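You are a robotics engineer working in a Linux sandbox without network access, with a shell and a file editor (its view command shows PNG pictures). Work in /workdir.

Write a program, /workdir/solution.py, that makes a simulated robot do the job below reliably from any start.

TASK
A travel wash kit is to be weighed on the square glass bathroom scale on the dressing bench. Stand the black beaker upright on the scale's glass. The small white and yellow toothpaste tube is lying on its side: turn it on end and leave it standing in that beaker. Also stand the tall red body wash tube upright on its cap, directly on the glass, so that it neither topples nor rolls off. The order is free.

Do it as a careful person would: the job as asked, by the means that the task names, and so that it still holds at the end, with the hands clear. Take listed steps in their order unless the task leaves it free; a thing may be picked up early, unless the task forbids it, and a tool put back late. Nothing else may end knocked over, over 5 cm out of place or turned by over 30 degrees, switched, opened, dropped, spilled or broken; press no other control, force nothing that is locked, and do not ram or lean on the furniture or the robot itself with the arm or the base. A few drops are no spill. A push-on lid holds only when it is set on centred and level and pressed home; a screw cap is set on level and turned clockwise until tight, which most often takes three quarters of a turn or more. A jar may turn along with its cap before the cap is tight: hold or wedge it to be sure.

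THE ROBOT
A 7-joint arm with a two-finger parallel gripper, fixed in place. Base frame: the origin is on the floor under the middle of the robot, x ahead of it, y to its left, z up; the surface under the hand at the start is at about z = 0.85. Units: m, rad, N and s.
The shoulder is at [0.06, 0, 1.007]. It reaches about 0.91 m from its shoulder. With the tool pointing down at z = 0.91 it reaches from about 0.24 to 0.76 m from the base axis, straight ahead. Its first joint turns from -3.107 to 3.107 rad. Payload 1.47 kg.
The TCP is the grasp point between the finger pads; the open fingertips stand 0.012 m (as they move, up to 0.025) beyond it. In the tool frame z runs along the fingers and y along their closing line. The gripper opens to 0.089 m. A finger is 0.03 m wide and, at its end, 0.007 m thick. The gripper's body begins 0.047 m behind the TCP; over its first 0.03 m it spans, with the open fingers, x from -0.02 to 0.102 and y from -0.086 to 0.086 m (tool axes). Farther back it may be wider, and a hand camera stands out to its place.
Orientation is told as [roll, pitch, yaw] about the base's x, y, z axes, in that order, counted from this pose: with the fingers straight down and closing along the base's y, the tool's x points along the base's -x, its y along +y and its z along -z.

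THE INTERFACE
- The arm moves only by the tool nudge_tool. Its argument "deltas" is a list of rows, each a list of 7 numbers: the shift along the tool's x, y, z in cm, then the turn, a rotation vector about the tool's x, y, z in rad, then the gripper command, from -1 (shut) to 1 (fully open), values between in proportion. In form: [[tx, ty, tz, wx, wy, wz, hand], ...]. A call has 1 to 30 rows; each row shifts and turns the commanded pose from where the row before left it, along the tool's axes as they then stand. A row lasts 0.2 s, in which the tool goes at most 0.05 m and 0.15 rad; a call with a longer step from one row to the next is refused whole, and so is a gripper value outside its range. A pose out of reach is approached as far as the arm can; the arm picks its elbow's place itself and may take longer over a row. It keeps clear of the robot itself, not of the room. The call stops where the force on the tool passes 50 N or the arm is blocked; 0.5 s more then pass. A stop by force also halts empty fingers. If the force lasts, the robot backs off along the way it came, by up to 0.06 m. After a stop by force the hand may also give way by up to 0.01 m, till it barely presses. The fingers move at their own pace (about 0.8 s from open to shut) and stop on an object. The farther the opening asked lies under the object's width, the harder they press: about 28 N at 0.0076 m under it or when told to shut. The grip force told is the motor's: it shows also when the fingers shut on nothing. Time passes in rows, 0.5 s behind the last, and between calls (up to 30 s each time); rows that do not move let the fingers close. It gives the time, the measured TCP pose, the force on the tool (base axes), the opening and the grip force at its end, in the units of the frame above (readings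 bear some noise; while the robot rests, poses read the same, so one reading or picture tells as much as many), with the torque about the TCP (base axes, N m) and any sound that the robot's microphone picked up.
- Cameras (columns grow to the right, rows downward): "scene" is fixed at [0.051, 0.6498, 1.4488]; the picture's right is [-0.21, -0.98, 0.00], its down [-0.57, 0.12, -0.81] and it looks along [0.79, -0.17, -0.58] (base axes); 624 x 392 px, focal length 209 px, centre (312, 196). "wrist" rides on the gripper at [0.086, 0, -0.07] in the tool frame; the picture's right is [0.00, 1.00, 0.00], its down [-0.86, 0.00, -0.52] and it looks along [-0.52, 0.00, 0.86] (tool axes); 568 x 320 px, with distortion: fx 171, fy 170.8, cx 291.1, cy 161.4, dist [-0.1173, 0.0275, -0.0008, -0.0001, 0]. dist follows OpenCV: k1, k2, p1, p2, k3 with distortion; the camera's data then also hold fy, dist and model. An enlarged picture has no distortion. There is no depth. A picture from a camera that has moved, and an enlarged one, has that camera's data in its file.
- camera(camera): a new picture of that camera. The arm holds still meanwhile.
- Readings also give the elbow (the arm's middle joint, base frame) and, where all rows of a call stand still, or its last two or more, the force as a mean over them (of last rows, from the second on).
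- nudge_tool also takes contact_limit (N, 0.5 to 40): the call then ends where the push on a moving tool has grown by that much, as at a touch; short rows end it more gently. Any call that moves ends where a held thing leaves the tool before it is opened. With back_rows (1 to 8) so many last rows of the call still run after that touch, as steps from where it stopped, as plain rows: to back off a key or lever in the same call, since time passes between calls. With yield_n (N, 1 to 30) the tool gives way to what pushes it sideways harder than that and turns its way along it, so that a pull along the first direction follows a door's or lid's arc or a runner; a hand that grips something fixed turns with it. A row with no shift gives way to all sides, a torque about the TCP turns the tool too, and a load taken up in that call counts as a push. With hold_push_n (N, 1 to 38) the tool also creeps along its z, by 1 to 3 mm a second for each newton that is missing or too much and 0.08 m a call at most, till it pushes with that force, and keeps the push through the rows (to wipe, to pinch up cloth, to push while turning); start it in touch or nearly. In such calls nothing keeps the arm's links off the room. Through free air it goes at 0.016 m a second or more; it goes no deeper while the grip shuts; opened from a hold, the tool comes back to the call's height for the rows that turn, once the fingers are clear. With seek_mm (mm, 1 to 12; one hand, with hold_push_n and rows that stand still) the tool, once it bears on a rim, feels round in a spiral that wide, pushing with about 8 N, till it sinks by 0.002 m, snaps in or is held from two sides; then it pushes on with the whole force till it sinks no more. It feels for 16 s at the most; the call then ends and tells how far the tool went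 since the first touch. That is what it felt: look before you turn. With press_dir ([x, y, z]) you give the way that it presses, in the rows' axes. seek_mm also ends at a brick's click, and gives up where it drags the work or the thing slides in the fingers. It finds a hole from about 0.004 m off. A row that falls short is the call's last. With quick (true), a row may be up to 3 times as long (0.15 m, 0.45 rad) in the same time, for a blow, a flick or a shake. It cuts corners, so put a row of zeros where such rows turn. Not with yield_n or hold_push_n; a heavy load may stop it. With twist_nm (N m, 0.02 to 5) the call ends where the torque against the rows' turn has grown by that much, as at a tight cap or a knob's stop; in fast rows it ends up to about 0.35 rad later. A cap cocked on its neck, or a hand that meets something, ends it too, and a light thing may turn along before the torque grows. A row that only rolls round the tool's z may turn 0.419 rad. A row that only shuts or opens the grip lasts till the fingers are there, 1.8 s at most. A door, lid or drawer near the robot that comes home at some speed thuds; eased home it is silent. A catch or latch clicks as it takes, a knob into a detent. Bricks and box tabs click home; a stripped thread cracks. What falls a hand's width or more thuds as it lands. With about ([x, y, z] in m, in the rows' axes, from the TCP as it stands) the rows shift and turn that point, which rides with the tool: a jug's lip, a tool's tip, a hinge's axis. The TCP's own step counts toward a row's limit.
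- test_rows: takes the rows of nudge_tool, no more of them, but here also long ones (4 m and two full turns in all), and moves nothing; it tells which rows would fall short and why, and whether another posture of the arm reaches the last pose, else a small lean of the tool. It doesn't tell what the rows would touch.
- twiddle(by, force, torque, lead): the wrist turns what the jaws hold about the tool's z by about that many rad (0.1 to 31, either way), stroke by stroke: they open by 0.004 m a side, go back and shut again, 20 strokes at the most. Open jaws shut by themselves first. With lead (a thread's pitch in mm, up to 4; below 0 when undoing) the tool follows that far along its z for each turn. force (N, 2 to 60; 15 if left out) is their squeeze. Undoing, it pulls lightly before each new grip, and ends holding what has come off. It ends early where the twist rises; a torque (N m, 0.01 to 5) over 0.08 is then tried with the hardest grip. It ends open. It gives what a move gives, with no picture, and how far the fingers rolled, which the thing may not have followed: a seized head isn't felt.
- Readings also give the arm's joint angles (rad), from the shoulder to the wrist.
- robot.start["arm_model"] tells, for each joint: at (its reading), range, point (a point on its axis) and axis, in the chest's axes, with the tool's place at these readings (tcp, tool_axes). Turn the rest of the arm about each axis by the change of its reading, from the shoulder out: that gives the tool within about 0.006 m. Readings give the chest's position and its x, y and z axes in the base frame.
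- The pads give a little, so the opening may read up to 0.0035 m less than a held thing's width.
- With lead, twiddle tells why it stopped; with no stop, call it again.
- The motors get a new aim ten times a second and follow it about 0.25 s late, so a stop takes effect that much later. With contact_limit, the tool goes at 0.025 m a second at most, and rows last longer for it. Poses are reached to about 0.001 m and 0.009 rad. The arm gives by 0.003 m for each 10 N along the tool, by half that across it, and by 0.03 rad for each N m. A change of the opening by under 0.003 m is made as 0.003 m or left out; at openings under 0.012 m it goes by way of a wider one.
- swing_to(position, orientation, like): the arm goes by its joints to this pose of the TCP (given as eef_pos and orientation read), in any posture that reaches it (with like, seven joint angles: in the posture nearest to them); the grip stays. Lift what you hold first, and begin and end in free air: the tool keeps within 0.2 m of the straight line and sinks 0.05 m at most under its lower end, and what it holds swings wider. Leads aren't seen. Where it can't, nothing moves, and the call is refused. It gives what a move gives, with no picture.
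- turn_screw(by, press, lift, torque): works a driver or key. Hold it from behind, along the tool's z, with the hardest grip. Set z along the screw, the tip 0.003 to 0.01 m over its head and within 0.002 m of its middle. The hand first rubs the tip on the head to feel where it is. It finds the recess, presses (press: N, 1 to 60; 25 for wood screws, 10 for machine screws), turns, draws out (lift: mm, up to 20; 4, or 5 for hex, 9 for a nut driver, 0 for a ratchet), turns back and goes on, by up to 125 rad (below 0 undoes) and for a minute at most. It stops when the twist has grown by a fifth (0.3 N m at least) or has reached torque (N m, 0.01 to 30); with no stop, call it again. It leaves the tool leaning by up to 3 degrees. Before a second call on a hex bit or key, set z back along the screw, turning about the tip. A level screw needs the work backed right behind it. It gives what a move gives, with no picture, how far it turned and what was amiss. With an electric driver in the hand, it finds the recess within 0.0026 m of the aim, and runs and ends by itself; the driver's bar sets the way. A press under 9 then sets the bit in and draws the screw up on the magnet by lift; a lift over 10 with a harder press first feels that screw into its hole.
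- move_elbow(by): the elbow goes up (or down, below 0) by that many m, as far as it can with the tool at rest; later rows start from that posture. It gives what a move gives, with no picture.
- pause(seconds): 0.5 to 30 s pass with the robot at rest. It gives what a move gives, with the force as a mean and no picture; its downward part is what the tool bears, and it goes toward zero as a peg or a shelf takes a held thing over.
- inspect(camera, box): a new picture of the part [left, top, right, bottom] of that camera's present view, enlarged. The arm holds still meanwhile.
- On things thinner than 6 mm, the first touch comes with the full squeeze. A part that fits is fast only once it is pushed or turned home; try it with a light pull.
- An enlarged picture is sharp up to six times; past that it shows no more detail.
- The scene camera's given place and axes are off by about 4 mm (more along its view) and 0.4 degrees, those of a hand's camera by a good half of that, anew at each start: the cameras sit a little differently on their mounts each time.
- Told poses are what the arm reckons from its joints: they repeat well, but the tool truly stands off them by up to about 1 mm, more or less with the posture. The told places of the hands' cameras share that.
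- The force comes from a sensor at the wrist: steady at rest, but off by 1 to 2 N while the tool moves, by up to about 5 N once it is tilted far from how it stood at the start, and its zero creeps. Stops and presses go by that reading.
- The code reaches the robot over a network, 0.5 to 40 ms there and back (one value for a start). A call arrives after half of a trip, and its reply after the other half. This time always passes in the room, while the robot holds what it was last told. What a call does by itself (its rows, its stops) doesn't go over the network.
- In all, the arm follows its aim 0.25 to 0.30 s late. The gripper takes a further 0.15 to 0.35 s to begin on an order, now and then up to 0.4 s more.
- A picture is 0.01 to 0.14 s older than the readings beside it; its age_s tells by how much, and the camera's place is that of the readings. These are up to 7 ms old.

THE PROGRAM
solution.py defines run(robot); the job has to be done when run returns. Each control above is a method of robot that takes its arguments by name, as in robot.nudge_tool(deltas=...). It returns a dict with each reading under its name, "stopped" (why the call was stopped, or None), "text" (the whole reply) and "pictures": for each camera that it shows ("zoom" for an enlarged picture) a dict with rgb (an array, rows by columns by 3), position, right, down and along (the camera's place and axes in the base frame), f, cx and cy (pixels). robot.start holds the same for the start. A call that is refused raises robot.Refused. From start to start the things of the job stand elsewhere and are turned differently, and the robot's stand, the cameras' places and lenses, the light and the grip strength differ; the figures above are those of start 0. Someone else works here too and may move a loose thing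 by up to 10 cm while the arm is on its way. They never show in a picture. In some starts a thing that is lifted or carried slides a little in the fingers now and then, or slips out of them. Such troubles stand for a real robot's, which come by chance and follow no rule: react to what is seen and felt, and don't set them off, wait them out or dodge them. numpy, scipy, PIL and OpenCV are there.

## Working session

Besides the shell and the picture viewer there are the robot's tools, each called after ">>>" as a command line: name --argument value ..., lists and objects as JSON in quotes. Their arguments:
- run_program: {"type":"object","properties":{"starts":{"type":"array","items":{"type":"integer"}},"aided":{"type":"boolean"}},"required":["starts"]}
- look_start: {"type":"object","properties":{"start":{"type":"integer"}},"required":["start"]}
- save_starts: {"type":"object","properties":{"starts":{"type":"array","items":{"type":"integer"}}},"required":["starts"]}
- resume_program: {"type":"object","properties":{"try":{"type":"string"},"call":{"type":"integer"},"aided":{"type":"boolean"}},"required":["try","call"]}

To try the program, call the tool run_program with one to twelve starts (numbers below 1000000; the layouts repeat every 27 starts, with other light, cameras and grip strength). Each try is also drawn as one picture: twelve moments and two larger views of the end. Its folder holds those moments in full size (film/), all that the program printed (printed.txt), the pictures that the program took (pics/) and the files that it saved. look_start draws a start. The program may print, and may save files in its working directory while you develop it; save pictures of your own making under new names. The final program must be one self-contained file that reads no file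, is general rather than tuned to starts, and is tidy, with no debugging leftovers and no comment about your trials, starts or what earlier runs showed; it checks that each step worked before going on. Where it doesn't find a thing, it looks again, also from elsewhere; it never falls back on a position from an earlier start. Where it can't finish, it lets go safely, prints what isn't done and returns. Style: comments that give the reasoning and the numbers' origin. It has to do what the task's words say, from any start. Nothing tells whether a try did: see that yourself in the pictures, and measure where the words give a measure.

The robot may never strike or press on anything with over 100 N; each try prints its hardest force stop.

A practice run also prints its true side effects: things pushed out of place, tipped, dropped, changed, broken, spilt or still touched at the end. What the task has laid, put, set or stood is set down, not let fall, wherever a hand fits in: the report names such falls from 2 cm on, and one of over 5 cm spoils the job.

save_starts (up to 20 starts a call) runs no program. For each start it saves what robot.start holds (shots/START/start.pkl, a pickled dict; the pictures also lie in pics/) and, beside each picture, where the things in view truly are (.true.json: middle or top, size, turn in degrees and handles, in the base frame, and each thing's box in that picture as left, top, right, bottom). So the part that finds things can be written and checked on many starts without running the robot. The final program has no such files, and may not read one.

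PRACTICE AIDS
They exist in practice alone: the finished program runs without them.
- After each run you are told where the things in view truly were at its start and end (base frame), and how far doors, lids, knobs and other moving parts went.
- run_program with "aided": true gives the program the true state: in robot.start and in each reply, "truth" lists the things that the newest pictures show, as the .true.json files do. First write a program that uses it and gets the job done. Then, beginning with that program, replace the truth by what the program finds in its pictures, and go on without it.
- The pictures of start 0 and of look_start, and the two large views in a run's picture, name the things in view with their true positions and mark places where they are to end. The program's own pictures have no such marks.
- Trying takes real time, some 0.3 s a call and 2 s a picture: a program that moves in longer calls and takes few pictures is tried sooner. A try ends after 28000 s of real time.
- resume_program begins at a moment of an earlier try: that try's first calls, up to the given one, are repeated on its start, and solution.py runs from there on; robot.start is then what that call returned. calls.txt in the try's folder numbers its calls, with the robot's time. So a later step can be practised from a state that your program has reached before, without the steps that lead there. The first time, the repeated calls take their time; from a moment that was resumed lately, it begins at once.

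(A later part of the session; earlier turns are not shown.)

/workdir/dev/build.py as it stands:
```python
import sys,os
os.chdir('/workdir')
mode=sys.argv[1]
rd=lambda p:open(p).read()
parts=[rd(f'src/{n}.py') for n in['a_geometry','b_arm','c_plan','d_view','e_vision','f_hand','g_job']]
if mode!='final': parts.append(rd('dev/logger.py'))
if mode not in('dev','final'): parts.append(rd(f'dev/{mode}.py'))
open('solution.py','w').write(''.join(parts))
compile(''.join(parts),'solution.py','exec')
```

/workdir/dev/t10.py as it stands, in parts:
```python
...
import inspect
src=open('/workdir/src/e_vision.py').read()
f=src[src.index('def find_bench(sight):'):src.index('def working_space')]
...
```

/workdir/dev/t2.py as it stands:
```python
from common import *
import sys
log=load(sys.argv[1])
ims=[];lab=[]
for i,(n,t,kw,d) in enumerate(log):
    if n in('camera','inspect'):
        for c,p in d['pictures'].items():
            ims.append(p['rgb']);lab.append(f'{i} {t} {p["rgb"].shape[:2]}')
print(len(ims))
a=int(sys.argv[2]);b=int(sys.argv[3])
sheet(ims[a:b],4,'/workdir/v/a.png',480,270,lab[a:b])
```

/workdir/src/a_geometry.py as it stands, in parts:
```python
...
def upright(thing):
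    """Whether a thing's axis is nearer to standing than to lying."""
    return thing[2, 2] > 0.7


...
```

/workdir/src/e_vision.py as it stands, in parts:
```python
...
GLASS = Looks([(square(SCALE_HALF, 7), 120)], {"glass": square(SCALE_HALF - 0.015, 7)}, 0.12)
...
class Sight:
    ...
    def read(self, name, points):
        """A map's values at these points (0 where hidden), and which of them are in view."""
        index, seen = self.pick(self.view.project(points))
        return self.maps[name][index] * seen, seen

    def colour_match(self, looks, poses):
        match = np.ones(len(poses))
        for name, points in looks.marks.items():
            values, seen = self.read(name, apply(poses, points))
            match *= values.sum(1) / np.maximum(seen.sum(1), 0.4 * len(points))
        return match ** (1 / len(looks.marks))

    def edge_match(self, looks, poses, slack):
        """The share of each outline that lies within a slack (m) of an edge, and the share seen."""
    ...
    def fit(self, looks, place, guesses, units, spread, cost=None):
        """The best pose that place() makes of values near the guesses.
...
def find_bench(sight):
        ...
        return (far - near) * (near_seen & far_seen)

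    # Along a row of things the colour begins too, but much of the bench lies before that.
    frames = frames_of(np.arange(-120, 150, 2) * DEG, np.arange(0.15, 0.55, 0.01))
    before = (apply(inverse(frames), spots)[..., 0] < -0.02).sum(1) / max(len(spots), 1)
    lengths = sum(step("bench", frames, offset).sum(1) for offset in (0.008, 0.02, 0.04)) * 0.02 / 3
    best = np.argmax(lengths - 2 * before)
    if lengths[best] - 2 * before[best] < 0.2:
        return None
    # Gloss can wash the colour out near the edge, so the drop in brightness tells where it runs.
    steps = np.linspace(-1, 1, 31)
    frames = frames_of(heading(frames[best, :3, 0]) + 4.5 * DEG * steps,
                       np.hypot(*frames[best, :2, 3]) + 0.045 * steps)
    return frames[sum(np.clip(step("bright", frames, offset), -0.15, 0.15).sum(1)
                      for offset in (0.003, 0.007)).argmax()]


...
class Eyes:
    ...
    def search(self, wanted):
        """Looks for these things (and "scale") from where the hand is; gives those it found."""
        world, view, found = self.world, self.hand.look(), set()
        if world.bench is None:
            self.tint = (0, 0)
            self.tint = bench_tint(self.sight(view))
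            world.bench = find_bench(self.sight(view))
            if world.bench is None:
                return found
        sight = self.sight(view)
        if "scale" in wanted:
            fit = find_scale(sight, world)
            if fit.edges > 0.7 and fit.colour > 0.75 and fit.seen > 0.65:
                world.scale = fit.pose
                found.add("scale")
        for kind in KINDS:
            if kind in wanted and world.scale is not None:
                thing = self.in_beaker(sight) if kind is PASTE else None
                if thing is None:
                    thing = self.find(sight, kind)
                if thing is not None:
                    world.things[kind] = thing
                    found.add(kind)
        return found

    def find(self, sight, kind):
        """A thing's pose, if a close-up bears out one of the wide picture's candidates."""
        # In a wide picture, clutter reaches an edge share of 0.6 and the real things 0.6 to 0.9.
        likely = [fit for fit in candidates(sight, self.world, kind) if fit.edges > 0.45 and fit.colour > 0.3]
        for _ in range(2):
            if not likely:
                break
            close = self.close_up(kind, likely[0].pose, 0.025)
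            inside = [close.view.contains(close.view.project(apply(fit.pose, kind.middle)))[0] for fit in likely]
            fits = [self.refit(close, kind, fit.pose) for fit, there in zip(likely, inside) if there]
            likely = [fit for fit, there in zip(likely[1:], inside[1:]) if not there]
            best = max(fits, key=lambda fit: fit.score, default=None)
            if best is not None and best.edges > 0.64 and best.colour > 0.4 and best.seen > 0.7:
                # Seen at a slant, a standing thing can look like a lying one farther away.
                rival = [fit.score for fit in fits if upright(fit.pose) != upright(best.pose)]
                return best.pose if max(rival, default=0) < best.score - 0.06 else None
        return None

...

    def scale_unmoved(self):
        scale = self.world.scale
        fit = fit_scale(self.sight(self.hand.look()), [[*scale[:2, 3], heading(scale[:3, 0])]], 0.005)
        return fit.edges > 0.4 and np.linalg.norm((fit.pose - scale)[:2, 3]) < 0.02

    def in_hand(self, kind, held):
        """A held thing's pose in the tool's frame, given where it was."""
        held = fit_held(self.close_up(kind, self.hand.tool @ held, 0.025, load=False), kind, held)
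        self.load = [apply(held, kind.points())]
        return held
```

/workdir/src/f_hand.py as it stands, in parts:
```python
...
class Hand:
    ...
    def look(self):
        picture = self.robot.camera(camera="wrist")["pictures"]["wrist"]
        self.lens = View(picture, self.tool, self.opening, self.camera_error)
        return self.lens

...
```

```bash
cd /workdir && python - <<'EOF'
p='src/e_vision.py';s=open(p).read()
s=s.replace('''        if world.bench is None:
            self.tint = (0, 0)''','''        if world.scale is None:     # only with the scale on it is the bench taken for certain
            self.tint = (0, 0)''')
old=s[s.index('                # Seen at a slant, a standing'):s.index('        return None\n\n    def in_beaker')]
new='''                # Seen at a slant, a standing thing can look like a lying one farther away. To reach
                # for that would knock it over, so lying counts only where it fits clearly better.
                rival = max((fit.score for fit in fits if upright(fit.pose)), default=0)
                return best.pose if upright(best.pose) or rival < best.score - 0.15 else None
'''
s=s.replace(old,new)
old=s[s.index('    def scale_unmoved'):s.index('    def in_hand')]
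new='''    def scale_unmoved(self):
        """Whether the glass is still in its place, as far as the hand and its load let it be seen."""
        sight, scale = self.sight(self.hand.look()), self.world.scale[None]
        (edges,), (seen,) = sight.edge_match(GLASS, scale, 0.005)
        return sight.colour_match(GLASS, scale)[0] > 0.7 and (seen < 0.4 or edges > 0.4)

'''
s=s.replace(old,new)
open(p,'w').write(s)
EOF
python dev/build.py dev
```

```text
(no output)
```

>>> run_program --starts '[84,58,59,60,61,62,63,64,65,66,67,73]' --aided true

```text
start 84: the program ran to its end; ended at 121 s after 81 calls; force stops 0; side effects: none; picture: runs/008_start84/film.png
truly, at the start (base frame, m): beaker middle [0.612, -0.15, 0.898], turned 0.0 degrees; bathroom scale middle [0.456, 0.173, 0.862], turned -135.0 degrees; toothpaste tube middle [0.694, 0.023, 0.864], turned -38.0 degrees; body wash tube middle [0.266, 0.44, 0.952], turned -15.0 degrees
truly, at the end (base frame, m): beaker middle [0.509, 0.121, 0.923], turned 31.0 degrees; bathroom scale middle [0.456, 0.173, 0.862], turned -135.0 degrees; toothpaste tube middle [0.512, 0.114, 0.947], turned 105.0 degrees; body wash tube middle [0.456, 0.28, 0.977], turned -46.0 degrees; soaking beaker middle [0.41, 0.516, 0.893], turned -135.0 degrees; body wash flip cap middle [0.456, 0.28, 0.878], turned to -0.0 degrees (shut 0.0, open 130.0); cleaning tablet middle [0.315, 0.52, 0.853], turned -135.0 degrees; bangle middle [0.464, 0.434, 0.86], turned -135.0 degrees; cleaning tablet middle [0.298, 0.548, 0.853], turned -135.0 degrees
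truly, parts that move: toothpaste flip cap turns from 0 (shut) to 130 (open) degrees: 0 at the start, 0 to 0 on the way, -0 at the end; body wash flip cap turns from 0 (shut) to 130 (open) degrees: -0 at the start, -0 to -0 on the way, -0 at the end; roller heater switch turns from -10 (shut) to 10 (open) degrees: -10 at the start, -10 to -10 on the way, -10 at the end; ultrasonic cleaner start button slides from 0 (shut) to 3 (open) mm: -0 at the start, -0 to -0 on the way, -0 at the end; ultrasonic cleaner lid turns from 0 (shut) to 95 (open) degrees: -0 at the start, -0 to -0 on the way, -0 at the end
Done: the beaker stands on the scale's glass.
Done: the toothpaste tube stands in the beaker on the scale.
Done: the body wash tube stands on the scale's glass.
real 272s

start 58: the program ran to its end; ended at 155 s after 104 calls; force stops 0; side effects: none; picture: runs/008_start58/film.png
truly, at the start (base frame, m): beaker middle [0.653, -0.117, 0.898], turned 69.0 degrees; bathroom scale middle [0.456, 0.173, 0.862], turned -135.0 degrees; toothpaste tube middle [0.818, -0.155, 0.864], turned 146.0 degrees; body wash tube middle [0.305, 0.371, 0.952], turned 156.0 degrees
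truly, at the end (base frame, m): beaker middle [0.509, 0.12, 0.923], turned 98.0 degrees; bathroom scale middle [0.456, 0.173, 0.862], turned -135.0 degrees; toothpaste tube middle [0.51, 0.118, 0.947], turned 105.0 degrees; body wash tube middle [0.454, 0.283, 0.977], turned 135.0 degrees; soaking beaker middle [0.41, 0.516, 0.893], turned -135.0 degrees; body wash flip cap middle [0.454, 0.283, 0.878], turned to -0.0 degrees (shut 0.0, open 130.0); cleaning tablet middle [0.315, 0.52, 0.853], turned -135.0 degrees; bangle middle [0.464, 0.434, 0.86], turned -135.0 degrees; cleaning tablet middle [0.298, 0.548, 0.853], turned -135.0 degrees
truly, parts that move: toothpaste flip cap turns from 0 (shut) to 130 (open) degrees: 0 at the start, 0 to 0 on the way, -0 at the end; steriliser start button slides from 0 (shut) to 3 (open) mm: -0 at the start, -0 to -0 on the way, -0 at the end; make-up mirror button slides from 0 (shut) to 3 (open) mm: -0 at the start, -0 to -0 on the way, -0 at the end; body wash flip cap turns from 0 (shut) to 130 (open) degrees: -0 at the start, -0 to -0 on the way, -0 at the end; ultrasonic cleaner start button slides from 0 (shut) to 3 (open) mm: -0 at the start, -0 to -0 on the way, -0 at the end; ultrasonic cleaner lid turns from 0 (shut) to 95 (open) degrees: -0 at the start, -0 to -0 on the way, -0 at the end
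Done: the beaker stands on the scale's glass.
Done: the toothpaste tube stands in the beaker on the scale.
Done: the body wash tube stands on the scale's glass.
real 352s

start 59: the program ran to its end; ended at 337 s after 277 calls; force stops 0; side effects: none; picture: runs/008_start59/film.png
truly, at the start (base frame, m): beaker middle [0.696, 0.055, 0.898], turned 28.0 degrees; bathroom scale middle [0.456, 0.173, 0.862], turned -135.0 degrees; toothpaste tube middle [0.674, -0.116, 0.864], turned -177.0 degrees; body wash tube middle [0.267, 0.46, 0.952], turned 73.0 degrees; toothpaste flip cap middle [0.609, -0.119, 0.866], turned to 0.0 degrees (shut 0.0, open 130.0); comb middle [0.626, 0.251, 0.852], turned -47.0 degrees
truly, at the end (base frame, m): beaker middle [0.511, 0.12, 0.923], turned 36.0 degrees; bathroom scale middle [0.456, 0.173, 0.862], turned -135.0 degrees; toothpaste tube middle [0.674, -0.116, 0.864], turned -177.0 degrees; body wash tube middle [0.453, 0.278, 0.977], turned 45.0 degrees; soaking beaker middle [0.41, 0.516, 0.893], turned -135.0 degrees; body wash flip cap middle [0.453, 0.278, 0.878], turned to -0.0 degrees (shut 0.0, open 130.0); cleaning tablet middle [0.315, 0.52, 0.853], turned -135.0 degrees; bangle middle [0.464, 0.434, 0.86], turned -135.0 degrees; cleaning tablet middle [0.298, 0.548, 0.853], turned -135.0 degrees
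truly, parts that move: toothpaste flip cap turns from 0 (shut) to 130 (open) degrees: 0 at the start, 0 to 0 on the way, 0 at the end; steriliser start button slides from 0 (shut) to 3 (open) mm: -0 at the start, -0 to -0 on the way, -0 at the end; ultrasonic cleaner start button slides from 0 (shut) to 3 (open) mm: -0 at the start, -0 to -0 on the way, -0 at the end; make-up mirror button slides from 0 (shut) to 3 (open) mm: -0 at the start, -0 to -0 on the way, -0 at the end; make-up mirror glass turns from 0 (shut) to 40 (open) degrees: 0 at the start, 0 to 0 on the way, 0 at the end; steriliser lid turns from 0 (shut) to 98 (open) degrees: -0 at the start, -0 to -0 on the way, -0 at the end; body wash flip cap turns from 0 (shut) to 130 (open) degrees: -0 at the start, -0 to -0 on the way, -0 at the end; roller heater switch turns from -10 (shut) to 10 (open) degrees: -10 at the start, -10 to -10 on the way, -10 at the end
The toothpaste tube is not where it was; looking again.
The toothpaste tube is not where it was; looking again.
Setback: could not get the fingers round the toothpaste tube.
The toothpaste tube is not where it was; looking again.
The toothpaste tube is not where it was; looking again.
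The toothpaste tube is not where it was; looking again.
Setback: could not get the fingers round the toothpaste tube.
The toothpaste tube is not where it was; looking again.
The toothpaste tube is not where it was; looking again.
Setback: could not get the fingers round the toothpaste tube.
The toothpaste tube is not where it was; looking again.
The toothpaste tube is not where it was; looking again.
The toothpaste tube is not where it was; looking again.
Setback: could not get the fingers round the toothpaste tube.
The toothpaste tube is not where it was; looking again.
Setback: could not get the fingers round the toothpaste tube.
The toothpaste tube is not where it was; looking again.
The toothpaste tube is not where it was; looking again.
The toothpaste tube is not where it was; looking again.
Setback: could not get the fingers round the toothpaste tube.
The toothpaste tube is not where it was; looking again.
The toothpaste tube is not where it was; looking again.
The toothpaste tube is not where it was; looking again.
Setback: could not get the fingers round the toothpaste tube.
Done: the beaker stands on the scale's glass.
NOT done: the toothpaste tube does not stand in the beaker on the scale.
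Done: the body wash tube stands on the scale's glass.
real 659s

start 60: the program ran to its end; ended at 182 s after 122 calls; force stops 0; side effects: none; picture: runs/008_start60/film.png
truly, at the start (base frame, m): beaker middle [0.478, -0.391, 0.898], turned 66.0 degrees; bathroom scale middle [0.395, -0.2, 0.862], turned 180.0 degrees; toothpaste tube middle [0.422, -0.543, 0.864], turned 149.0 degrees; body wash tube middle [0.442, 0.152, 0.952], turned -134.0 degrees
truly, at the end (base frame, m): beaker middle [0.392, -0.275, 0.923], turned 66.0 degrees; bathroom scale middle [0.395, -0.2, 0.862], turned 180.0 degrees; toothpaste tube middle [0.389, -0.278, 0.947], turned 45.0 degrees; body wash tube middle [0.469, -0.124, 0.977], turned -165.0 degrees; body wash flip cap middle [0.469, -0.124, 0.878], turned to -0.0 degrees (shut 0.0, open 130.0); comb middle [0.57, -0.265, 0.852], turned -92.0 degrees; brooch middle [0.563, -0.092, 0.858], turned 180.0 degrees
truly, parts that move: body wash flip cap turns from 0 (shut) to 130 (open) degrees: -0 at the start, -0 to -0 on the way, -0 at the end; ultrasonic cleaner start button slides from 0 (shut) to 3 (open) mm: -0 at the start, -0 to -0 on the way, -0 at the end; ultrasonic cleaner lid turns from 0 (shut) to 95 (open) degrees: -0 at the start, -0 to -0 on the way, -0 at the end; steriliser lid turns from 0 (shut) to 98 (open) degrees: -0 at the start, -0 to -0 on the way, -0 at the end; toothpaste flip cap turns from 0 (shut) to 130 (open) degrees: 0 at the start, 0 to 0 on the way, -0 at the end; steriliser start button slides from 0 (shut) to 3 (open) mm: -0 at the start, -0 to -0 on the way, -0 at the end; make-up mirror button slides from 0 (shut) to 3 (open) mm: -0 at the start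, -0 to -0 on the way, -0 at the end; roller heater switch turns from -10 (shut) to 10 (open) degrees: -10 at the start, -10 to -10 on the way, -10 at the end
Done: the beaker stands on the scale's glass.
Done: the toothpaste tube stands in the beaker on the scale.
Done: the body wash tube stands on the scale's glass.
real 391s

start 61: the program ran to its end; ended at 116 s after 78 calls; force stops 0; side effects: none; picture: runs/008_start61/film.png
truly, at the start (base frame, m): beaker middle [0.554, -0.013, 0.898], turned -40.0 degrees; bathroom scale middle [0.491, 0.209, 0.862], turned -135.0 degrees; toothpaste tube middle [0.746, -0.122, 0.864], turned -61.0 degrees; body wash tube middle [0.249, 0.481, 0.952], turned -73.0 degrees
truly, at the end (base frame, m): beaker middle [0.544, 0.158, 0.923], turned -25.0 degrees; bathroom scale middle [0.491, 0.209, 0.862], turned -135.0 degrees; toothpaste tube middle [0.544, 0.154, 0.947], turned 105.0 degrees; body wash tube middle [0.491, 0.315, 0.977], turned -105.0 degrees; body wash flip cap middle [0.491, 0.315, 0.878], turned to -0.0 degrees (shut 0.0, open 130.0)
truly, parts that move: toothpaste flip cap turns from 0 (shut) to 130 (open) degrees: 0 at the start, 0 to 0 on the way, -0 at the end; make-up mirror button slides from 0 (shut) to 3 (open) mm: -0 at the start, -0 to -0 on the way, -0 at the end; body wash flip cap turns from 0 (shut) to 130 (open) degrees: -0 at the start, -0 to -0 on the way, -0 at the end; roller heater switch turns from -10 (shut) to 10 (open) degrees: -10 at the start, -10 to -10 on the way, -10 at the end; ultrasonic cleaner start button slides from 0 (shut) to 3 (open) mm: -0 at the start, -0 to -0 on the way, -0 at the end
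Done: the beaker stands on the scale's glass.
Done: the toothpaste tube stands in the beaker on the scale.
Done: the body wash tube stands on the scale's glass.
real 265s

start 62: the program ran to its end; ended at 341 s after 219 calls; force stops 0; side effects: none; picture: runs/008_start62/film.png
truly, at the start (base frame, m): beaker middle [0.432, 0.193, 0.898], turned -130.0 degrees; bathroom scale middle [0.272, 0.435, 0.862], turned 139.0 degrees; toothpaste tube middle [0.673, 0.134, 0.864], turned -81.0 degrees; body wash tube middle [0.075, 0.67, 0.952], turned -109.0 degrees; comb middle [0.484, 0.534, 0.852], turned -47.0 degrees; soother middle [0.583, 0.431, 0.863], turned -65.0 degrees
truly, at the end (base frame, m): beaker middle [0.335, 0.374, 0.923], turned -94.0 degrees; bathroom scale middle [0.272, 0.435, 0.862], turned 139.0 degrees; toothpaste tube middle [0.338, 0.373, 0.947], turned 135.0 degrees; body wash tube middle [0.267, 0.434, 0.977], turned -135.0 degrees
truly, parts that move: toothpaste flip cap turns from 0 (shut) to 130 (open) degrees: 0 at the start, 0 to 0 on the way, -0 at the end; steriliser start button slides from 0 (shut) to 3 (open) mm: -0 at the start, -0 to -0 on the way, -0 at the end; make-up mirror button slides from 0 (shut) to 3 (open) mm: -0 at the start, -0 to -0 on the way, -0 at the end; make-up mirror glass turns from 0 (shut) to 40 (open) degrees: 0 at the start, 0 to 0 on the way, 0 at the end; body wash flip cap turns from 0 (shut) to 130 (open) degrees: -0 at the start, -0 to -0 on the way, -0 at the end; ultrasonic cleaner start button slides from 0 (shut) to 3 (open) mm: -0 at the start, -0 to -0 on the way, -0 at the end
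The toothpaste tube is not where it was; looking again.
Setback: could not get the fingers round the toothpaste tube.
  [60] stopped in row 4: the held thing left the tool; the commanded pose is now the measured one
  [65] out of reach, approached as far as the arm can: row 6 (row 6: the arm is stretched; short 
Setback: the toothpaste tube did not come to rest where it should.
Setback: the beaker is not where it was.
Setback: the arm refused a swing: it found no way there; nothing moved.
Passing over a lookout: no clear way for the arm.
Done: the beaker stands on the scale's glass.
Done: the toothpaste tube stands in the beaker on the scale.
Done: the body wash tube stands on the scale's glass.
real 722s

start 63: the program ran to its end; ended at 293 s after 180 calls; force stops 0; side effects: none; picture: runs/008_start63/film.png
truly, at the start (base frame, m): beaker middle [0.607, 0.048, 0.898], turned 92.0 degrees; bathroom scale middle [0.491, 0.209, 0.862], turned -135.0 degrees; toothpaste tube middle [0.681, -0.049, 0.864], turned 35.0 degrees; body wash tube middle [0.136, 0.494, 0.952], turned 21.0 degrees
truly, at the end (base frame, m): beaker middle [0.544, 0.156, 0.923], turned 106.0 degrees; bathroom scale middle [0.491, 0.209, 0.862], turned -135.0 degrees; toothpaste tube middle [0.542, 0.152, 0.947], turned 90.0 degrees; body wash tube middle [0.437, 0.262, 0.977], turned -30.0 degrees; body wash flip cap middle [0.437, 0.262, 0.878], turned to -0.0 degrees (shut 0.0, open 130.0); soaking beaker middle [0.445, 0.552, 0.893], turned -135.0 degrees
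truly, parts that move: ultrasonic cleaner start button slides from 0 (shut) to 3 (open) mm: -0 at the start, -0 to -0 on the way, -0 at the end; toothpaste flip cap turns from 0 (shut) to 130 (open) degrees: 0 at the start, 0 to 0 on the way, -0 at the end; body wash flip cap turns from 0 (shut) to 130 (open) degrees: -0 at the start, -0 to -0 on the way, -0 at the end; ultrasonic cleaner lid turns from 0 (shut) to 95 (open) degrees: -0 at the start, -0 to -0 on the way, -0 at the end; straightener jaw turns from 0 (shut) to 11 (open) degrees: 11 at the start, 11 to 11 on the way, 11 at the end
Setback: the beaker is not where it was.
Setback: the beaker is not where it was.
  [109] stopped in row 9: the held thing left the tool; the commanded pose is now the measured one
Setback: the toothpaste tube has slipped out of the fingers.
Done: the beaker stands on the scale's glass.
Done: the toothpaste tube stands in the beaker on the scale.
Done: the body wash tube stands on the scale's glass.
real 620s

start 64: the program ran to its end; ended at 365 s after 282 calls; force stops 0; side effects: none; picture: runs/008_start64/film.png
truly, at the start (base frame, m): beaker middle [0.751, -0.041, 0.898], turned -46.0 degrees; bathroom scale middle [0.481, 0.187, 0.862], turned 135.0 degrees; toothpaste tube middle [0.839, -0.228, 0.864], turned 145.0 degrees; body wash tube middle [0.22, 0.557, 0.952], turned 77.0 degrees
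truly, at the end (base frame, m): beaker middle [0.533, 0.135, 0.923], turned -28.0 degrees; bathroom scale middle [0.481, 0.187, 0.862], turned 135.0 degrees; toothpaste tube middle [0.798, -0.128, 0.864], turned 116.0 degrees; body wash tube middle [0.422, 0.237, 0.977], turned 30.0 degrees; body wash flip cap middle [0.422, 0.237, 0.878], turned to -0.0 degrees (shut 0.0, open 130.0); soaking beaker middle [0.445, 0.552, 0.893], turned -135.0 degrees
truly, parts that move: toothpaste flip cap turns from 0 (shut) to 130 (open) degrees: 0 at the start, 0 to 0 on the way, 0 at the end; make-up mirror glass turns from 0 (shut) to 40 (open) degrees: 0 at the start, 0 to 0 on the way, 0 at the end; make-up mirror button slides from 0 (shut) to 3 (open) mm: -0 at the start, -0 to -0 on the way, -0 at the end; ultrasonic cleaner start button slides from 0 (shut) to 3 (open) mm: -0 at the start, -0 to -0 on the way, -0 at the end; steriliser start button slides from 0 (shut) to 3 (open) mm: -0 at the start, -0 to -0 on the way, -0 at the end; body wash flip cap turns from 0 (shut) to 130 (open) degrees: -0 at the start, -0 to -0 on the way, -0 at the end; roller heater switch turns from -10 (shut) to 10 (open) degrees: -10 at the start, -10 to -10 on the way, -10 at the end; wax warmer dial turns from -60 (shut) to 60 (open) degrees: -60 at the start, -60 to -60 on the way, -60 at the end
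  [41] stopped in row 15: the held thing left the tool; the commanded pose is now the measured on
Setback: the toothpaste tube has slipped out of the fingers.
The toothpaste tube is not where it was; looking again.
The toothpaste tube is not where it was; looking again.
The toothpaste tube is not where it was; looking again.
Setback: could not get the fingers round the toothpaste tube.
The toothpaste tube is not where it was; looking again.
The toothpaste tube is not where it was; looking again.
The toothpaste tube is not where it was; looking again.
Setback: could not get the fingers round the toothpaste tube.
The toothpaste tube is not where it was; looking again.
The toothpaste tube is not where it was; looking again.
The toothpaste tube is not where it was; looking again.
Setback: could not get the fingers round the toothpaste tube.
The toothpaste tube is not where it was; looking again.
The toothpaste tube is not where it was; looking again.
The toothpaste tube is not where it was; looking again.
Setback: could not get the fingers round the toothpaste tube.
The toothpaste tube is not where it was; looking again.
The toothpaste tube is not where it was; looking again.
The toothpaste tube is not where it was; looking again.
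Setback: could not get the fingers round the toothpaste tube.
The toothpaste tube is not where it was; looking again.
The toothpaste tube is not where it was; looking again.
The toothpaste tube is not where it was; looking again.
Setback: could not get the fingers round the toothpaste tube.
Done: the beaker stands on the scale's glass.
NOT done: the toothpaste tube does not stand in the beaker on the scale.
Done: the body wash tube stands on the scale's glass.
real 706s

start 65: the program ran to its end; ended at 270 s after 188 calls; force stops 0; side effects: none; picture: runs/008_start65/film.png
truly, at the start (base frame, m): beaker middle [0.753, -0.056, 0.898], turned 139.0 degrees; bathroom scale middle [0.456, 0.244, 0.862], turned -135.0 degrees; toothpaste tube middle [0.736, -0.158, 0.864], turned 150.0 degrees; body wash tube middle [0.148, 0.424, 0.952], turned -25.0 degrees; toothpaste flip cap middle [0.68, -0.126, 0.866], turned to 0.0 degrees (shut 0.0, open 130.0)
truly, at the end (base frame, m): beaker middle [0.51, 0.19, 0.923], turned -44.0 degrees; bathroom scale middle [0.456, 0.244, 0.862], turned -135.0 degrees; toothpaste tube middle [0.509, 0.197, 0.947], turned -61.0 degrees; body wash tube middle [0.455, 0.349, 0.977], turned -60.0 degrees; body wash flip cap middle [0.455, 0.349, 0.878], turned to -0.0 degrees (shut 0.0, open 130.0); soaking beaker middle [0.41, 0.587, 0.893], turned -135.0 degrees
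truly, parts that move: toothpaste flip cap turns from 0 (shut) to 130 (open) degrees: 0 at the start, 0 to 0 on the way, -0 at the end; make-up mirror glass turns from 0 (shut) to 40 (open) degrees: 0 at the start, 0 to 0 on the way, 0 at the end; ultrasonic cleaner start button slides from 0 (shut) to 3 (open) mm: -0 at the start, -0 to -0 on the way, -0 at the end; body wash flip cap turns from 0 (shut) to 130 (open) degrees: -0 at the start, -0 to -0 on the way, -0 at the end; steriliser start button slides from 0 (shut) to 3 (open) mm: -0 at the start, -0 to -0 on the way, -0 at the end; make-up mirror button slides from 0 (shut) to 3 (open) mm: -0 at the start, -0 to -0 on the way, -0 at the end; ultrasonic cleaner lid turns from 0 (shut) to 95 (open) degrees: -0 at the start, -0 to -0 on the way, -0 at the end
The beaker is not where it was; looking again.
  [26] stopped in row 14: the held thing left the tool; the commanded pose is now the measured on
Setback: the beaker has slipped out of the fingers.
  [90] stopped in row 13: the held thing left the tool; the commanded pose is now the measured on
Setback: the toothpaste tube has slipped out of the fingers.
The toothpaste tube is not where it was; looking again.
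  [124] stopped in row 17: the held thing left the tool; the commanded pose is now the measured on
Setback: the toothpaste tube has slipped out of the fingers.
Done: the beaker stands on the scale's glass.
Done: the toothpaste tube stands in the beaker on the scale.
Done: the body wash tube stands on the scale's glass.
real 567s

start 66: the program ran to its end; ended at 125 s after 84 calls; force stops 0; side effects: none; picture: runs/008_start66/film.png
truly, at the start (base frame, m): beaker middle [0.412, -0.525, 0.898], turned 158.0 degrees; bathroom scale middle [0.365, -0.149, 0.862], turned -178.0 degrees; toothpaste tube middle [0.29, -0.603, 0.864], turned -145.0 degrees; body wash tube middle [0.481, 0.061, 0.952], turned -51.0 degrees
truly, at the end (base frame, m): beaker middle [0.366, -0.221, 0.923], turned 174.0 degrees; bathroom scale middle [0.365, -0.149, 0.862], turned -178.0 degrees; toothpaste tube middle [0.367, -0.226, 0.947], turned 75.0 degrees; body wash tube middle [0.438, -0.074, 0.977], turned -75.0 degrees; body wash flip cap middle [0.438, -0.074, 0.878], turned to -0.0 degrees (shut 0.0, open 130.0); brooch middle [0.563, -0.142, 0.858], turned -180.0 degrees; signet ring middle [0.605, -0.145, 0.858], turned -180.0 degrees; trinket dish middle [0.585, -0.1, 0.857], turned -90.0 degrees; bangle middle [0.585, -0.072, 0.86], turned -180.0 degrees; comb middle [0.57, -0.315, 0.852], turned -92.0 degrees
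truly, parts that move: body wash flip cap turns from 0 (shut) to 130 (open) degrees: -0 at the start, -0 to -0 on the way, -0 at the end; ultrasonic cleaner start button slides from 0 (shut) to 3 (open) mm: -0 at the start, -0 to -0 on the way, -0 at the end; toothpaste flip cap turns from 0 (shut) to 130 (open) degrees: 0 at the start, 0 to 0 on the way, -0 at the end; roller heater switch turns from -10 (shut) to 10 (open) degrees: -10 at the start, -10 to -10 on the way, -10 at the end
Done: the beaker stands on the scale's glass.
Done: the toothpaste tube stands in the beaker on the scale.
Done: the body wash tube stands on the scale's glass.
real 289s

start 67: the program ran to its end; ended at 208 s after 137 calls; force stops 0; side effects: none; picture: runs/008_start67/film.png
truly, at the start (base frame, m): beaker middle [0.549, 0.02, 0.898], turned -27.0 degrees; bathroom scale middle [0.262, 0.314, 0.862], turned 144.0 degrees; toothpaste tube middle [0.663, 0.061, 0.864], turned -26.0 degrees; body wash tube middle [0.046, 0.588, 0.952], turned -3.0 degrees
truly, at the end (base frame, m): beaker middle [0.321, 0.27, 0.923], turned 16.0 degrees; bathroom scale middle [0.262, 0.314, 0.862], turned 144.0 degrees; toothpaste tube middle [0.328, 0.265, 0.947], turned 150.0 degrees; body wash tube middle [0.201, 0.356, 0.977], turned -31.0 degrees; body wash flip cap middle [0.201, 0.356, 0.878], turned to -0.0 degrees (shut 0.0, open 130.0); brooch middle [0.357, 0.51, 0.858], turned -135.0 degrees; signet ring middle [0.389, 0.537, 0.858], turned -135.0 degrees
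truly, parts that move: steriliser start button slides from 0 (shut) to 3 (open) mm: -0 at the start, -0 to -0 on the way, -0 at the end; toothpaste flip cap turns from 0 (shut) to 130 (open) degrees: 0 at the start, 0 to 0 on the way, -0 at the end; make-up mirror glass turns from 0 (shut) to 40 (open) degrees: 0 at the start, 0 to 0 on the way, 0 at the end; make-up mirror button slides from 0 (shut) to 3 (open) mm: -0 at the start, -0 to -0 on the way, -0 at the end; body wash flip cap turns from 0 (shut) to 130 (open) degrees: -0 at the start, -0 to -0 on the way, -0 at the end; ultrasonic cleaner start button slides from 0 (shut) to 3 (open) mm: -0 at the start, -0 to -0 on the way, -0 at the end; roller heater switch turns from -10 (shut) to 10 (open) degrees: -10 at the start, -10 to -10 on the way, -10 at the end
Setback: the body wash tube did not come to rest where it should.
Passing over a lookout: the arm refused a swing: it found no way there; nothing moved.
Passing over a lookout: the arm refused a swing: it found no way there; nothing moved.
Done: the beaker stands on the scale's glass.
Done: the toothpaste tube stands in the beaker on the scale.
Done: the body wash tube stands on the scale's glass.
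real 442s

start 73: the program ran to its end; ended at 187 s after 135 calls; force stops 0; side effects: none; picture: runs/008_start73/film.png
truly, at the start (base frame, m): beaker middle [0.515, 0.375, 0.898], turned -60.0 degrees; bathroom scale middle [0.22, 0.349, 0.862], turned -90.0 degrees; toothpaste tube middle [0.704, 0.333, 0.864], turned 167.0 degrees; body wash tube middle [-0.003, 0.409, 0.952], turned -101.0 degrees
truly, at the end (base frame, m): beaker middle [0.247, 0.376, 0.923], turned -29.0 degrees; bathroom scale middle [0.22, 0.349, 0.862], turned -90.0 degrees; toothpaste tube middle [0.252, 0.378, 0.947], turned 150.0 degrees; body wash tube middle [0.147, 0.432, 0.977], turned -120.0 degrees
truly, parts that move: toothpaste flip cap turns from 0 (shut) to 130 (open) degrees: 0 at the start, 0 to 0 on the way, -0 at the end; body wash flip cap turns from 0 (shut) to 130 (open) degrees: -0 at the start, -0 to -0 on the way, -0 at the end; ultrasonic cleaner start button slides from 0 (shut) to 3 (open) mm: -0 at the start, -0 to -0 on the way, -0 at the end; make-up mirror glass turns from 0 (shut) to 40 (open) degrees: 0 at the start, 0 to 0 on the way, 0 at the end; steriliser start button slides from 0 (shut) to 3 (open) mm: -0 at the start, -0 to -0 on the way, -0 at the end
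Passing over a lookout: the arm refused a swing: it found no way there; nothing moved.
Passing over a lookout: the arm refused a swing: it found no way there; nothing moved.
Passing over a lookout: the arm refused a swing: it found no way there; nothing moved.
Passing over a lookout: the arm refused a swing: it found no way there; nothing moved.
Passing over a lookout: the arm refused a swing: it found no way there; nothing moved.
Done: the beaker stands on the scale's glass.
Done: the toothpaste tube stands in the beaker on the scale.
Done: the body wash tube stands on the scale's glass.
real 433s
```

```bash
cd /workdir/dev && python notes.py start59 28 60 | grep -v "fit find" | cut -c1-150; python t2.py start59 10 26
```

```text
28 inspect in_beaker [276, 114, 371, 167]
      fit in_beaker [0.527 0.138 0.88 ] up e0.47 c0.49 s1.00 err [16. 18.  4.]
     in_beaker -> None
29 inspect find toothpaste tube [361, 81, 455, 146]
     find toothpaste tube -> [ 0.608 -0.121  0.866]
30 inspect find body wash tube [104, 143, 204, 209]
     find body wash tube -> [0.269 0.458 0.85 ]
    search -> ['beaker', 'body wash tube', 'scale', 'toothpaste tube'] (array([0.212, 0.211]), 45)
31 nudge_tool t48 [0.472 0.179 1.27 ] op 0.0556 F [0.  0.7 0.1] 
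32 swing_to t49 [0.612 0.058 1.131] op 0.0556 F [0.3 0.3 0.2] 
33 swing_to t50 [ 0.662 -0.118  0.957] op 0.0556 F [ 0.3  0.2 -0.5] 
34 inspect recheck toothpaste tube [243, 34, 341, 211]
      fit recheck toothpaste tube [ 0.607 -0.121  0.866] ly e0.73 c0.65 s1.00 err [-1. -2. -5.]
     recheck toothpaste tube -> [ 0.607 -0.121  0.866]
35 nudge_tool t51 [ 0.661 -0.118  0.956] op 0.0556 F [0.7 0.  0.1] 
36 nudge_tool t55 [ 0.652 -0.119  0.877] op 0.0556 F [ 0.1 -0.2  0.1] 
37 inspect recheck toothpaste tube [193, 1, 390, 286]
      fit recheck toothpaste tube [ 0.607 -0.12   0.866] ly e0.73 c0.15 s1.00 err [ 0. -1. -5.]
     recheck toothpaste tube -> None
38 nudge_tool t57 [ 0.662 -0.118  0.957] op 0.0556 F [0.6 0.  0.4] 
39 camera search 
40 inspect in_beaker [0, 196, 178, 320]
      fit in_beaker [0.518 0.142 0.88 ] up e0.38 c0.07 s0.24 err [ 7. 22.  4.]
     in_beaker -> None
41 inspect find toothpaste tube [239, 39, 342, 212]
     find toothpaste tube -> [ 0.608 -0.12   0.866]
    search -> ['toothpaste tube'] (array([0.212, 0.211]), 45)
42 swing_to t59 [ 0.662 -0.118  0.957] op 0.0556 F [ 0.5  0.2 -0.1] 
43 inspect recheck toothpaste tube [244, 44, 338, 208]
      fit recheck toothpaste tube [ 0.607 -0.12   0.866] ly e0.74 c0.58 s1.00 err [-0. -1. -5.]
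     recheck toothpaste tube -> [ 0.607 -0.12   0.866]
44 nudge_tool t60 [ 0.662 -0.117  0.957] op 0.0556 F [ 0.   0.1 -0.1] 
45 nudge_tool t64 [ 0.654 -0.117  0.877] op 0.0556 F [ 0.   0.5 -0.1] 
46 inspect recheck toothpaste tube [200, 27, 387, 278]
      fit recheck toothpaste tube [ 0.608 -0.12   0.866] ly e0.73 c0.21 s1.00 err [ 0. -1. -5.]
     recheck toothpaste tube -> None
47 nudge_tool t66 [ 0.662 -0.117  0.956] op 0.0556 F [ 0.4  0.2 -0.5] 
48 camera search 
49 inspect in_beaker [0, 195, 177, 320]
      fit in_beaker [0.516 0.141 0.88 ] up e0.40 c0.02 s0.23 err [ 5. 21.  4.]
     in_beaker -> None
50 inspect find toothpaste tube [242, 61, 338, 222]
51 inspect find toothpaste tube [0, 261, 71, 315]
     find toothpaste tube -> None
    search -> [] (array([0.212, 0.211]), 45)
52 nudge_tool t69 [ 0.662 -0.117  0.956] op 0.0884 F [0.4 0.1 0.1] 
53 swing_to t71 [0.57  0.219 1.13 ] op 0.0884 F [0.5 0.3 0.1] 
54 swing_to t74 [0.301 0.381 1.27 ] op 0.0884 F [-0.3  0.6 -0.1] 
55 camera search 
      fit search [0.457 0.175 0.875] up e0.78 c0.98 s0.88 
56 inspect find beaker [357, 152, 451, 206]
     find beaker -> [0.514 0.12  0.875]
57 inspect in_beaker [363, 155, 458, 209]
      fit in_beaker [0.512 0.139 0.88 ] up e0.49 c0.00 s1.00 err [ 1. 19.  4.]
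     in_beaker -> None
58 inspect find toothpaste tube [402, 170, 497, 223]
     find toothpaste tube -> [ 0.61  -0.122  0.866]
59 inspect find body wash tube [208, 85, 303, 158]
     find body wash tube -> [0.269 0.46  0.85 ]
    search -> ['beaker', 'body wash tube', 'scale', 'toothpaste tube'] (array([0.212, 0.211]), 45)
60 nudge_tool t81 [0.3  0.38 1.27] op 0.0556 F [-0.2  0.6 -0.1] 
145
```

View /workdir/v/a.png

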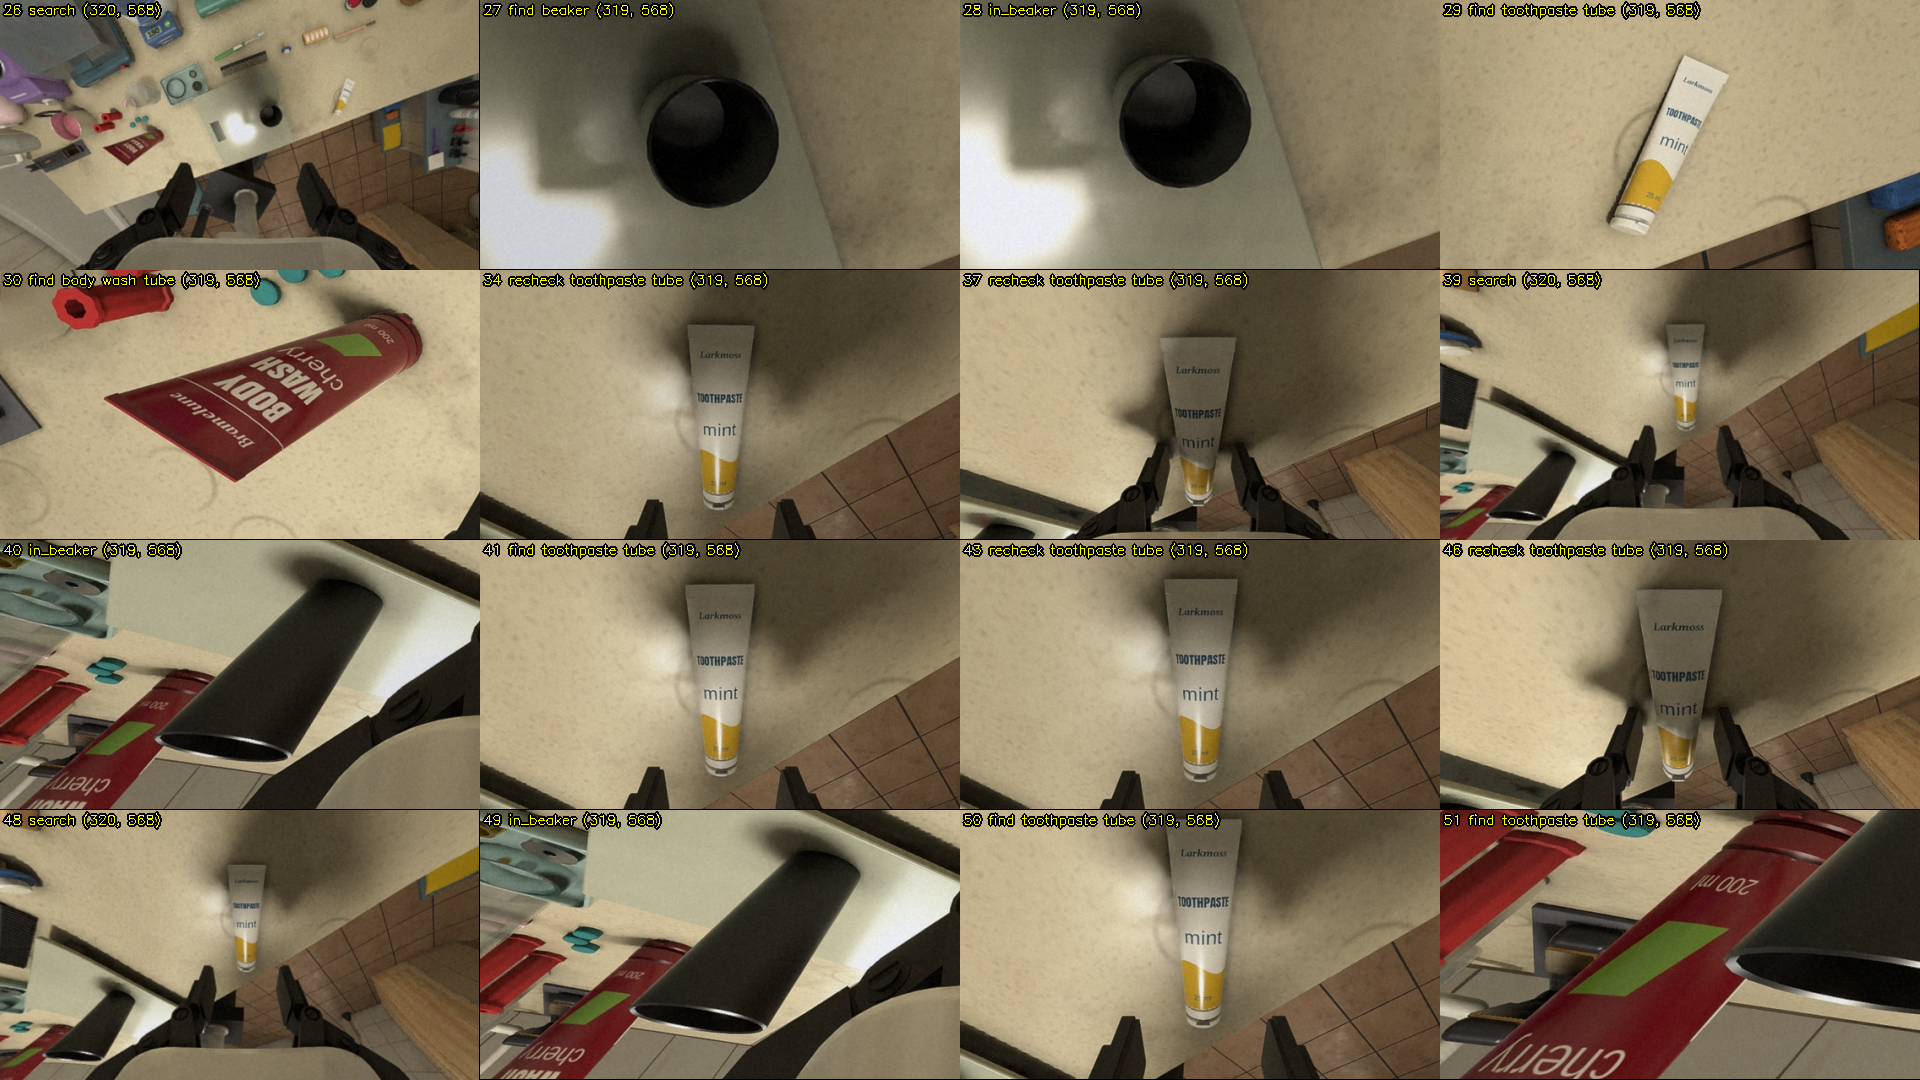

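```bash
cd /workdir/dev && python notes.py start64 30 66 | grep -v "fit find" | cut -c1-150; python t2.py start64 15 31
```

```text
30 inspect find body wash tube [49, 142, 174, 205]
     find body wash tube -> [0.222 0.553 0.85 ]
    search -> ['beaker', 'body wash tube', 'scale', 'toothpaste tube'] (array([0.249, 0.248]), 45)
31 nudge_tool t46 [0.471 0.184 1.27 ] op 0.0548 F [0.  0.1 0.4] 
32 swing_to t47 [0.687 0.041 1.138] op 0.0548 F [ 0.5 -0.2  0.6] 
33 swing_to t48 [ 0.781 -0.187  0.953] op 0.0548 F [ 0.6 -0.5  0.7] 
34 inspect recheck toothpaste tube [242, 35, 337, 208]
      fit recheck toothpaste tube [ 0.782 -0.189  0.866] ly e0.83 c0.90 s1.00 err [-3.  0. -5.]
     recheck toothpaste tube -> [ 0.782 -0.189  0.866]
35 nudge_tool t49 [ 0.781 -0.189  0.953] op 0.0548 F [0.7 0.  0.6] 
36 nudge_tool t53 [ 0.808 -0.208  0.88 ] op 0.0548 F [0.4 0.1 1.2] 
37 inspect recheck toothpaste tube [225, 21, 351, 305]
      fit recheck toothpaste tube [ 0.783 -0.188  0.866] ly e0.82 c0.86 s1.00 err [-2.  1. -5.]
     recheck toothpaste tube -> [ 0.783 -0.188  0.866]
38 nudge_tool t55 [ 0.808 -0.208  0.88 ] op 0.0296 F [0.4 0.  0.9] 
39 nudge_tool t57 [ 0.809 -0.208  0.925] op 0.0296 F [0.7 0.2 0.3] 
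40 inspect in_hand toothpaste tube [216, 6, 363, 316]
      fit in_hand toothpaste tube [ 0.783 -0.19   0.912] ly e0.76 c0.82 s0.80 err [-1.  1. -4.]
      fit in_hand toothpaste tube [ 0.781 -0.188  0.907] ly e0.83 c0.86 s0.81 err [-3.  2. -5.]
     in_hand toothpaste tube -> [-0.035 -0.    -0.001]
41 nudge_tool t61 [ 0.76  -0.083  0.927] op 0.0000 F [0.4 0.  0.3] stopped in row 15: the held thing left the tool; the commanded pose is now the meas
42 nudge_tool t62 [ 0.76  -0.083  0.977] op 0.0000 F [0.5 0.  0.2] 
43 nudge_tool t64 [ 0.76  -0.083  0.978] op 0.0556 F [0.5 0.1 0.4] 
44 nudge_tool t66 [ 0.75  -0.064  1.049] op 0.0556 F [0.6 0.  0.3] 
45 nudge_tool t67 [ 0.75  -0.064  1.049] op 0.0888 F [0.7 0.2 0.3] 
46 swing_to t69 [0.598 0.243 1.184] op 0.0888 F [0.1 0.2 0.5] 
47 swing_to t72 [0.311 0.375 1.269] op 0.0888 F [-0.4  0.   0.4] 
48 camera search 
      fit search [0.479 0.188 0.875] up e0.79 c0.98 s0.89 
49 inspect find beaker [360, 142, 455, 195]
     find beaker -> [0.533 0.134 0.875]
50 inspect in_beaker [368, 145, 462, 198]
      fit in_beaker [0.529 0.152 0.88 ] up e0.50 c0.01 s1.00 err [-4. 17.  4.]
     in_beaker -> None
51 inspect find toothpaste tube [436, 153, 531, 206]
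     find toothpaste tube -> [ 0.767 -0.067  0.866]
52 inspect find body wash tube [156, 50, 251, 126]
     find body wash tube -> [0.221 0.555 0.85 ]
    search -> ['beaker', 'body wash tube', 'scale', 'toothpaste tube'] (array([0.249, 0.248]), 45)
53 nudge_tool t78 [0.31  0.374 1.27 ] op 0.0556 F [-0.2  0.   0.3] 
54 swing_to t80 [0.614 0.244 1.136] op 0.0556 F [0.3 0.1 0.5] 
55 swing_to t82 [ 0.767 -0.067  0.952] op 0.0556 F [0.9 0.  0.3] 
56 inspect recheck toothpaste tube [241, 83, 336, 197]
      fit recheck toothpaste tube [ 0.769 -0.069  0.866] ly e0.90 c0.72 s1.00 err [ 0. -1. -5.]
     recheck toothpaste tube -> [ 0.769 -0.069  0.866]
57 nudge_tool t83 [ 0.769 -0.068  0.953] op 0.0556 F [0.8 0.2 0.4] 
58 nudge_tool t87 [ 0.783 -0.098  0.88 ] op 0.0556 F [0.7 0.  0.6] 
59 inspect recheck toothpaste tube [204, 105, 369, 258]
      fit recheck toothpaste tube [ 0.769 -0.069  0.866] ly e0.90 c0.00 s1.00 err [ 0. -1. -5.]
     recheck toothpaste tube -> None
60 nudge_tool t89 [ 0.769 -0.068  0.953] op 0.0556 F [0.6 0.  0.5] 
61 camera search 
     in_beaker -> None
62 inspect find toothpaste tube [243, 72, 338, 197]
     find toothpaste tube -> [ 0.769 -0.068  0.866]
    search -> ['toothpaste tube'] (array([0.249, 0.248]), 45)
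63 swing_to t91 [ 0.768 -0.068  0.952] op 0.0556 F [ 0.8 -0.2  0.3] 
64 inspect recheck toothpaste tube [242, 80, 337, 194]
      fit recheck toothpaste tube [ 0.769 -0.068  0.866] ly e0.90 c0.71 s1.00 err [ 0. -0. -5.]
     recheck toothpaste tube -> [ 0.769 -0.068  0.866]
65 nudge_tool t92 [ 0.769 -0.068  0.953] op 0.0556 F [ 0.8 -0.1  0.4] 
66 nudge_tool t96 [ 0.783 -0.097  0.881] op 0.0556 F [ 0.8 -0.2  0.5] 
135
```

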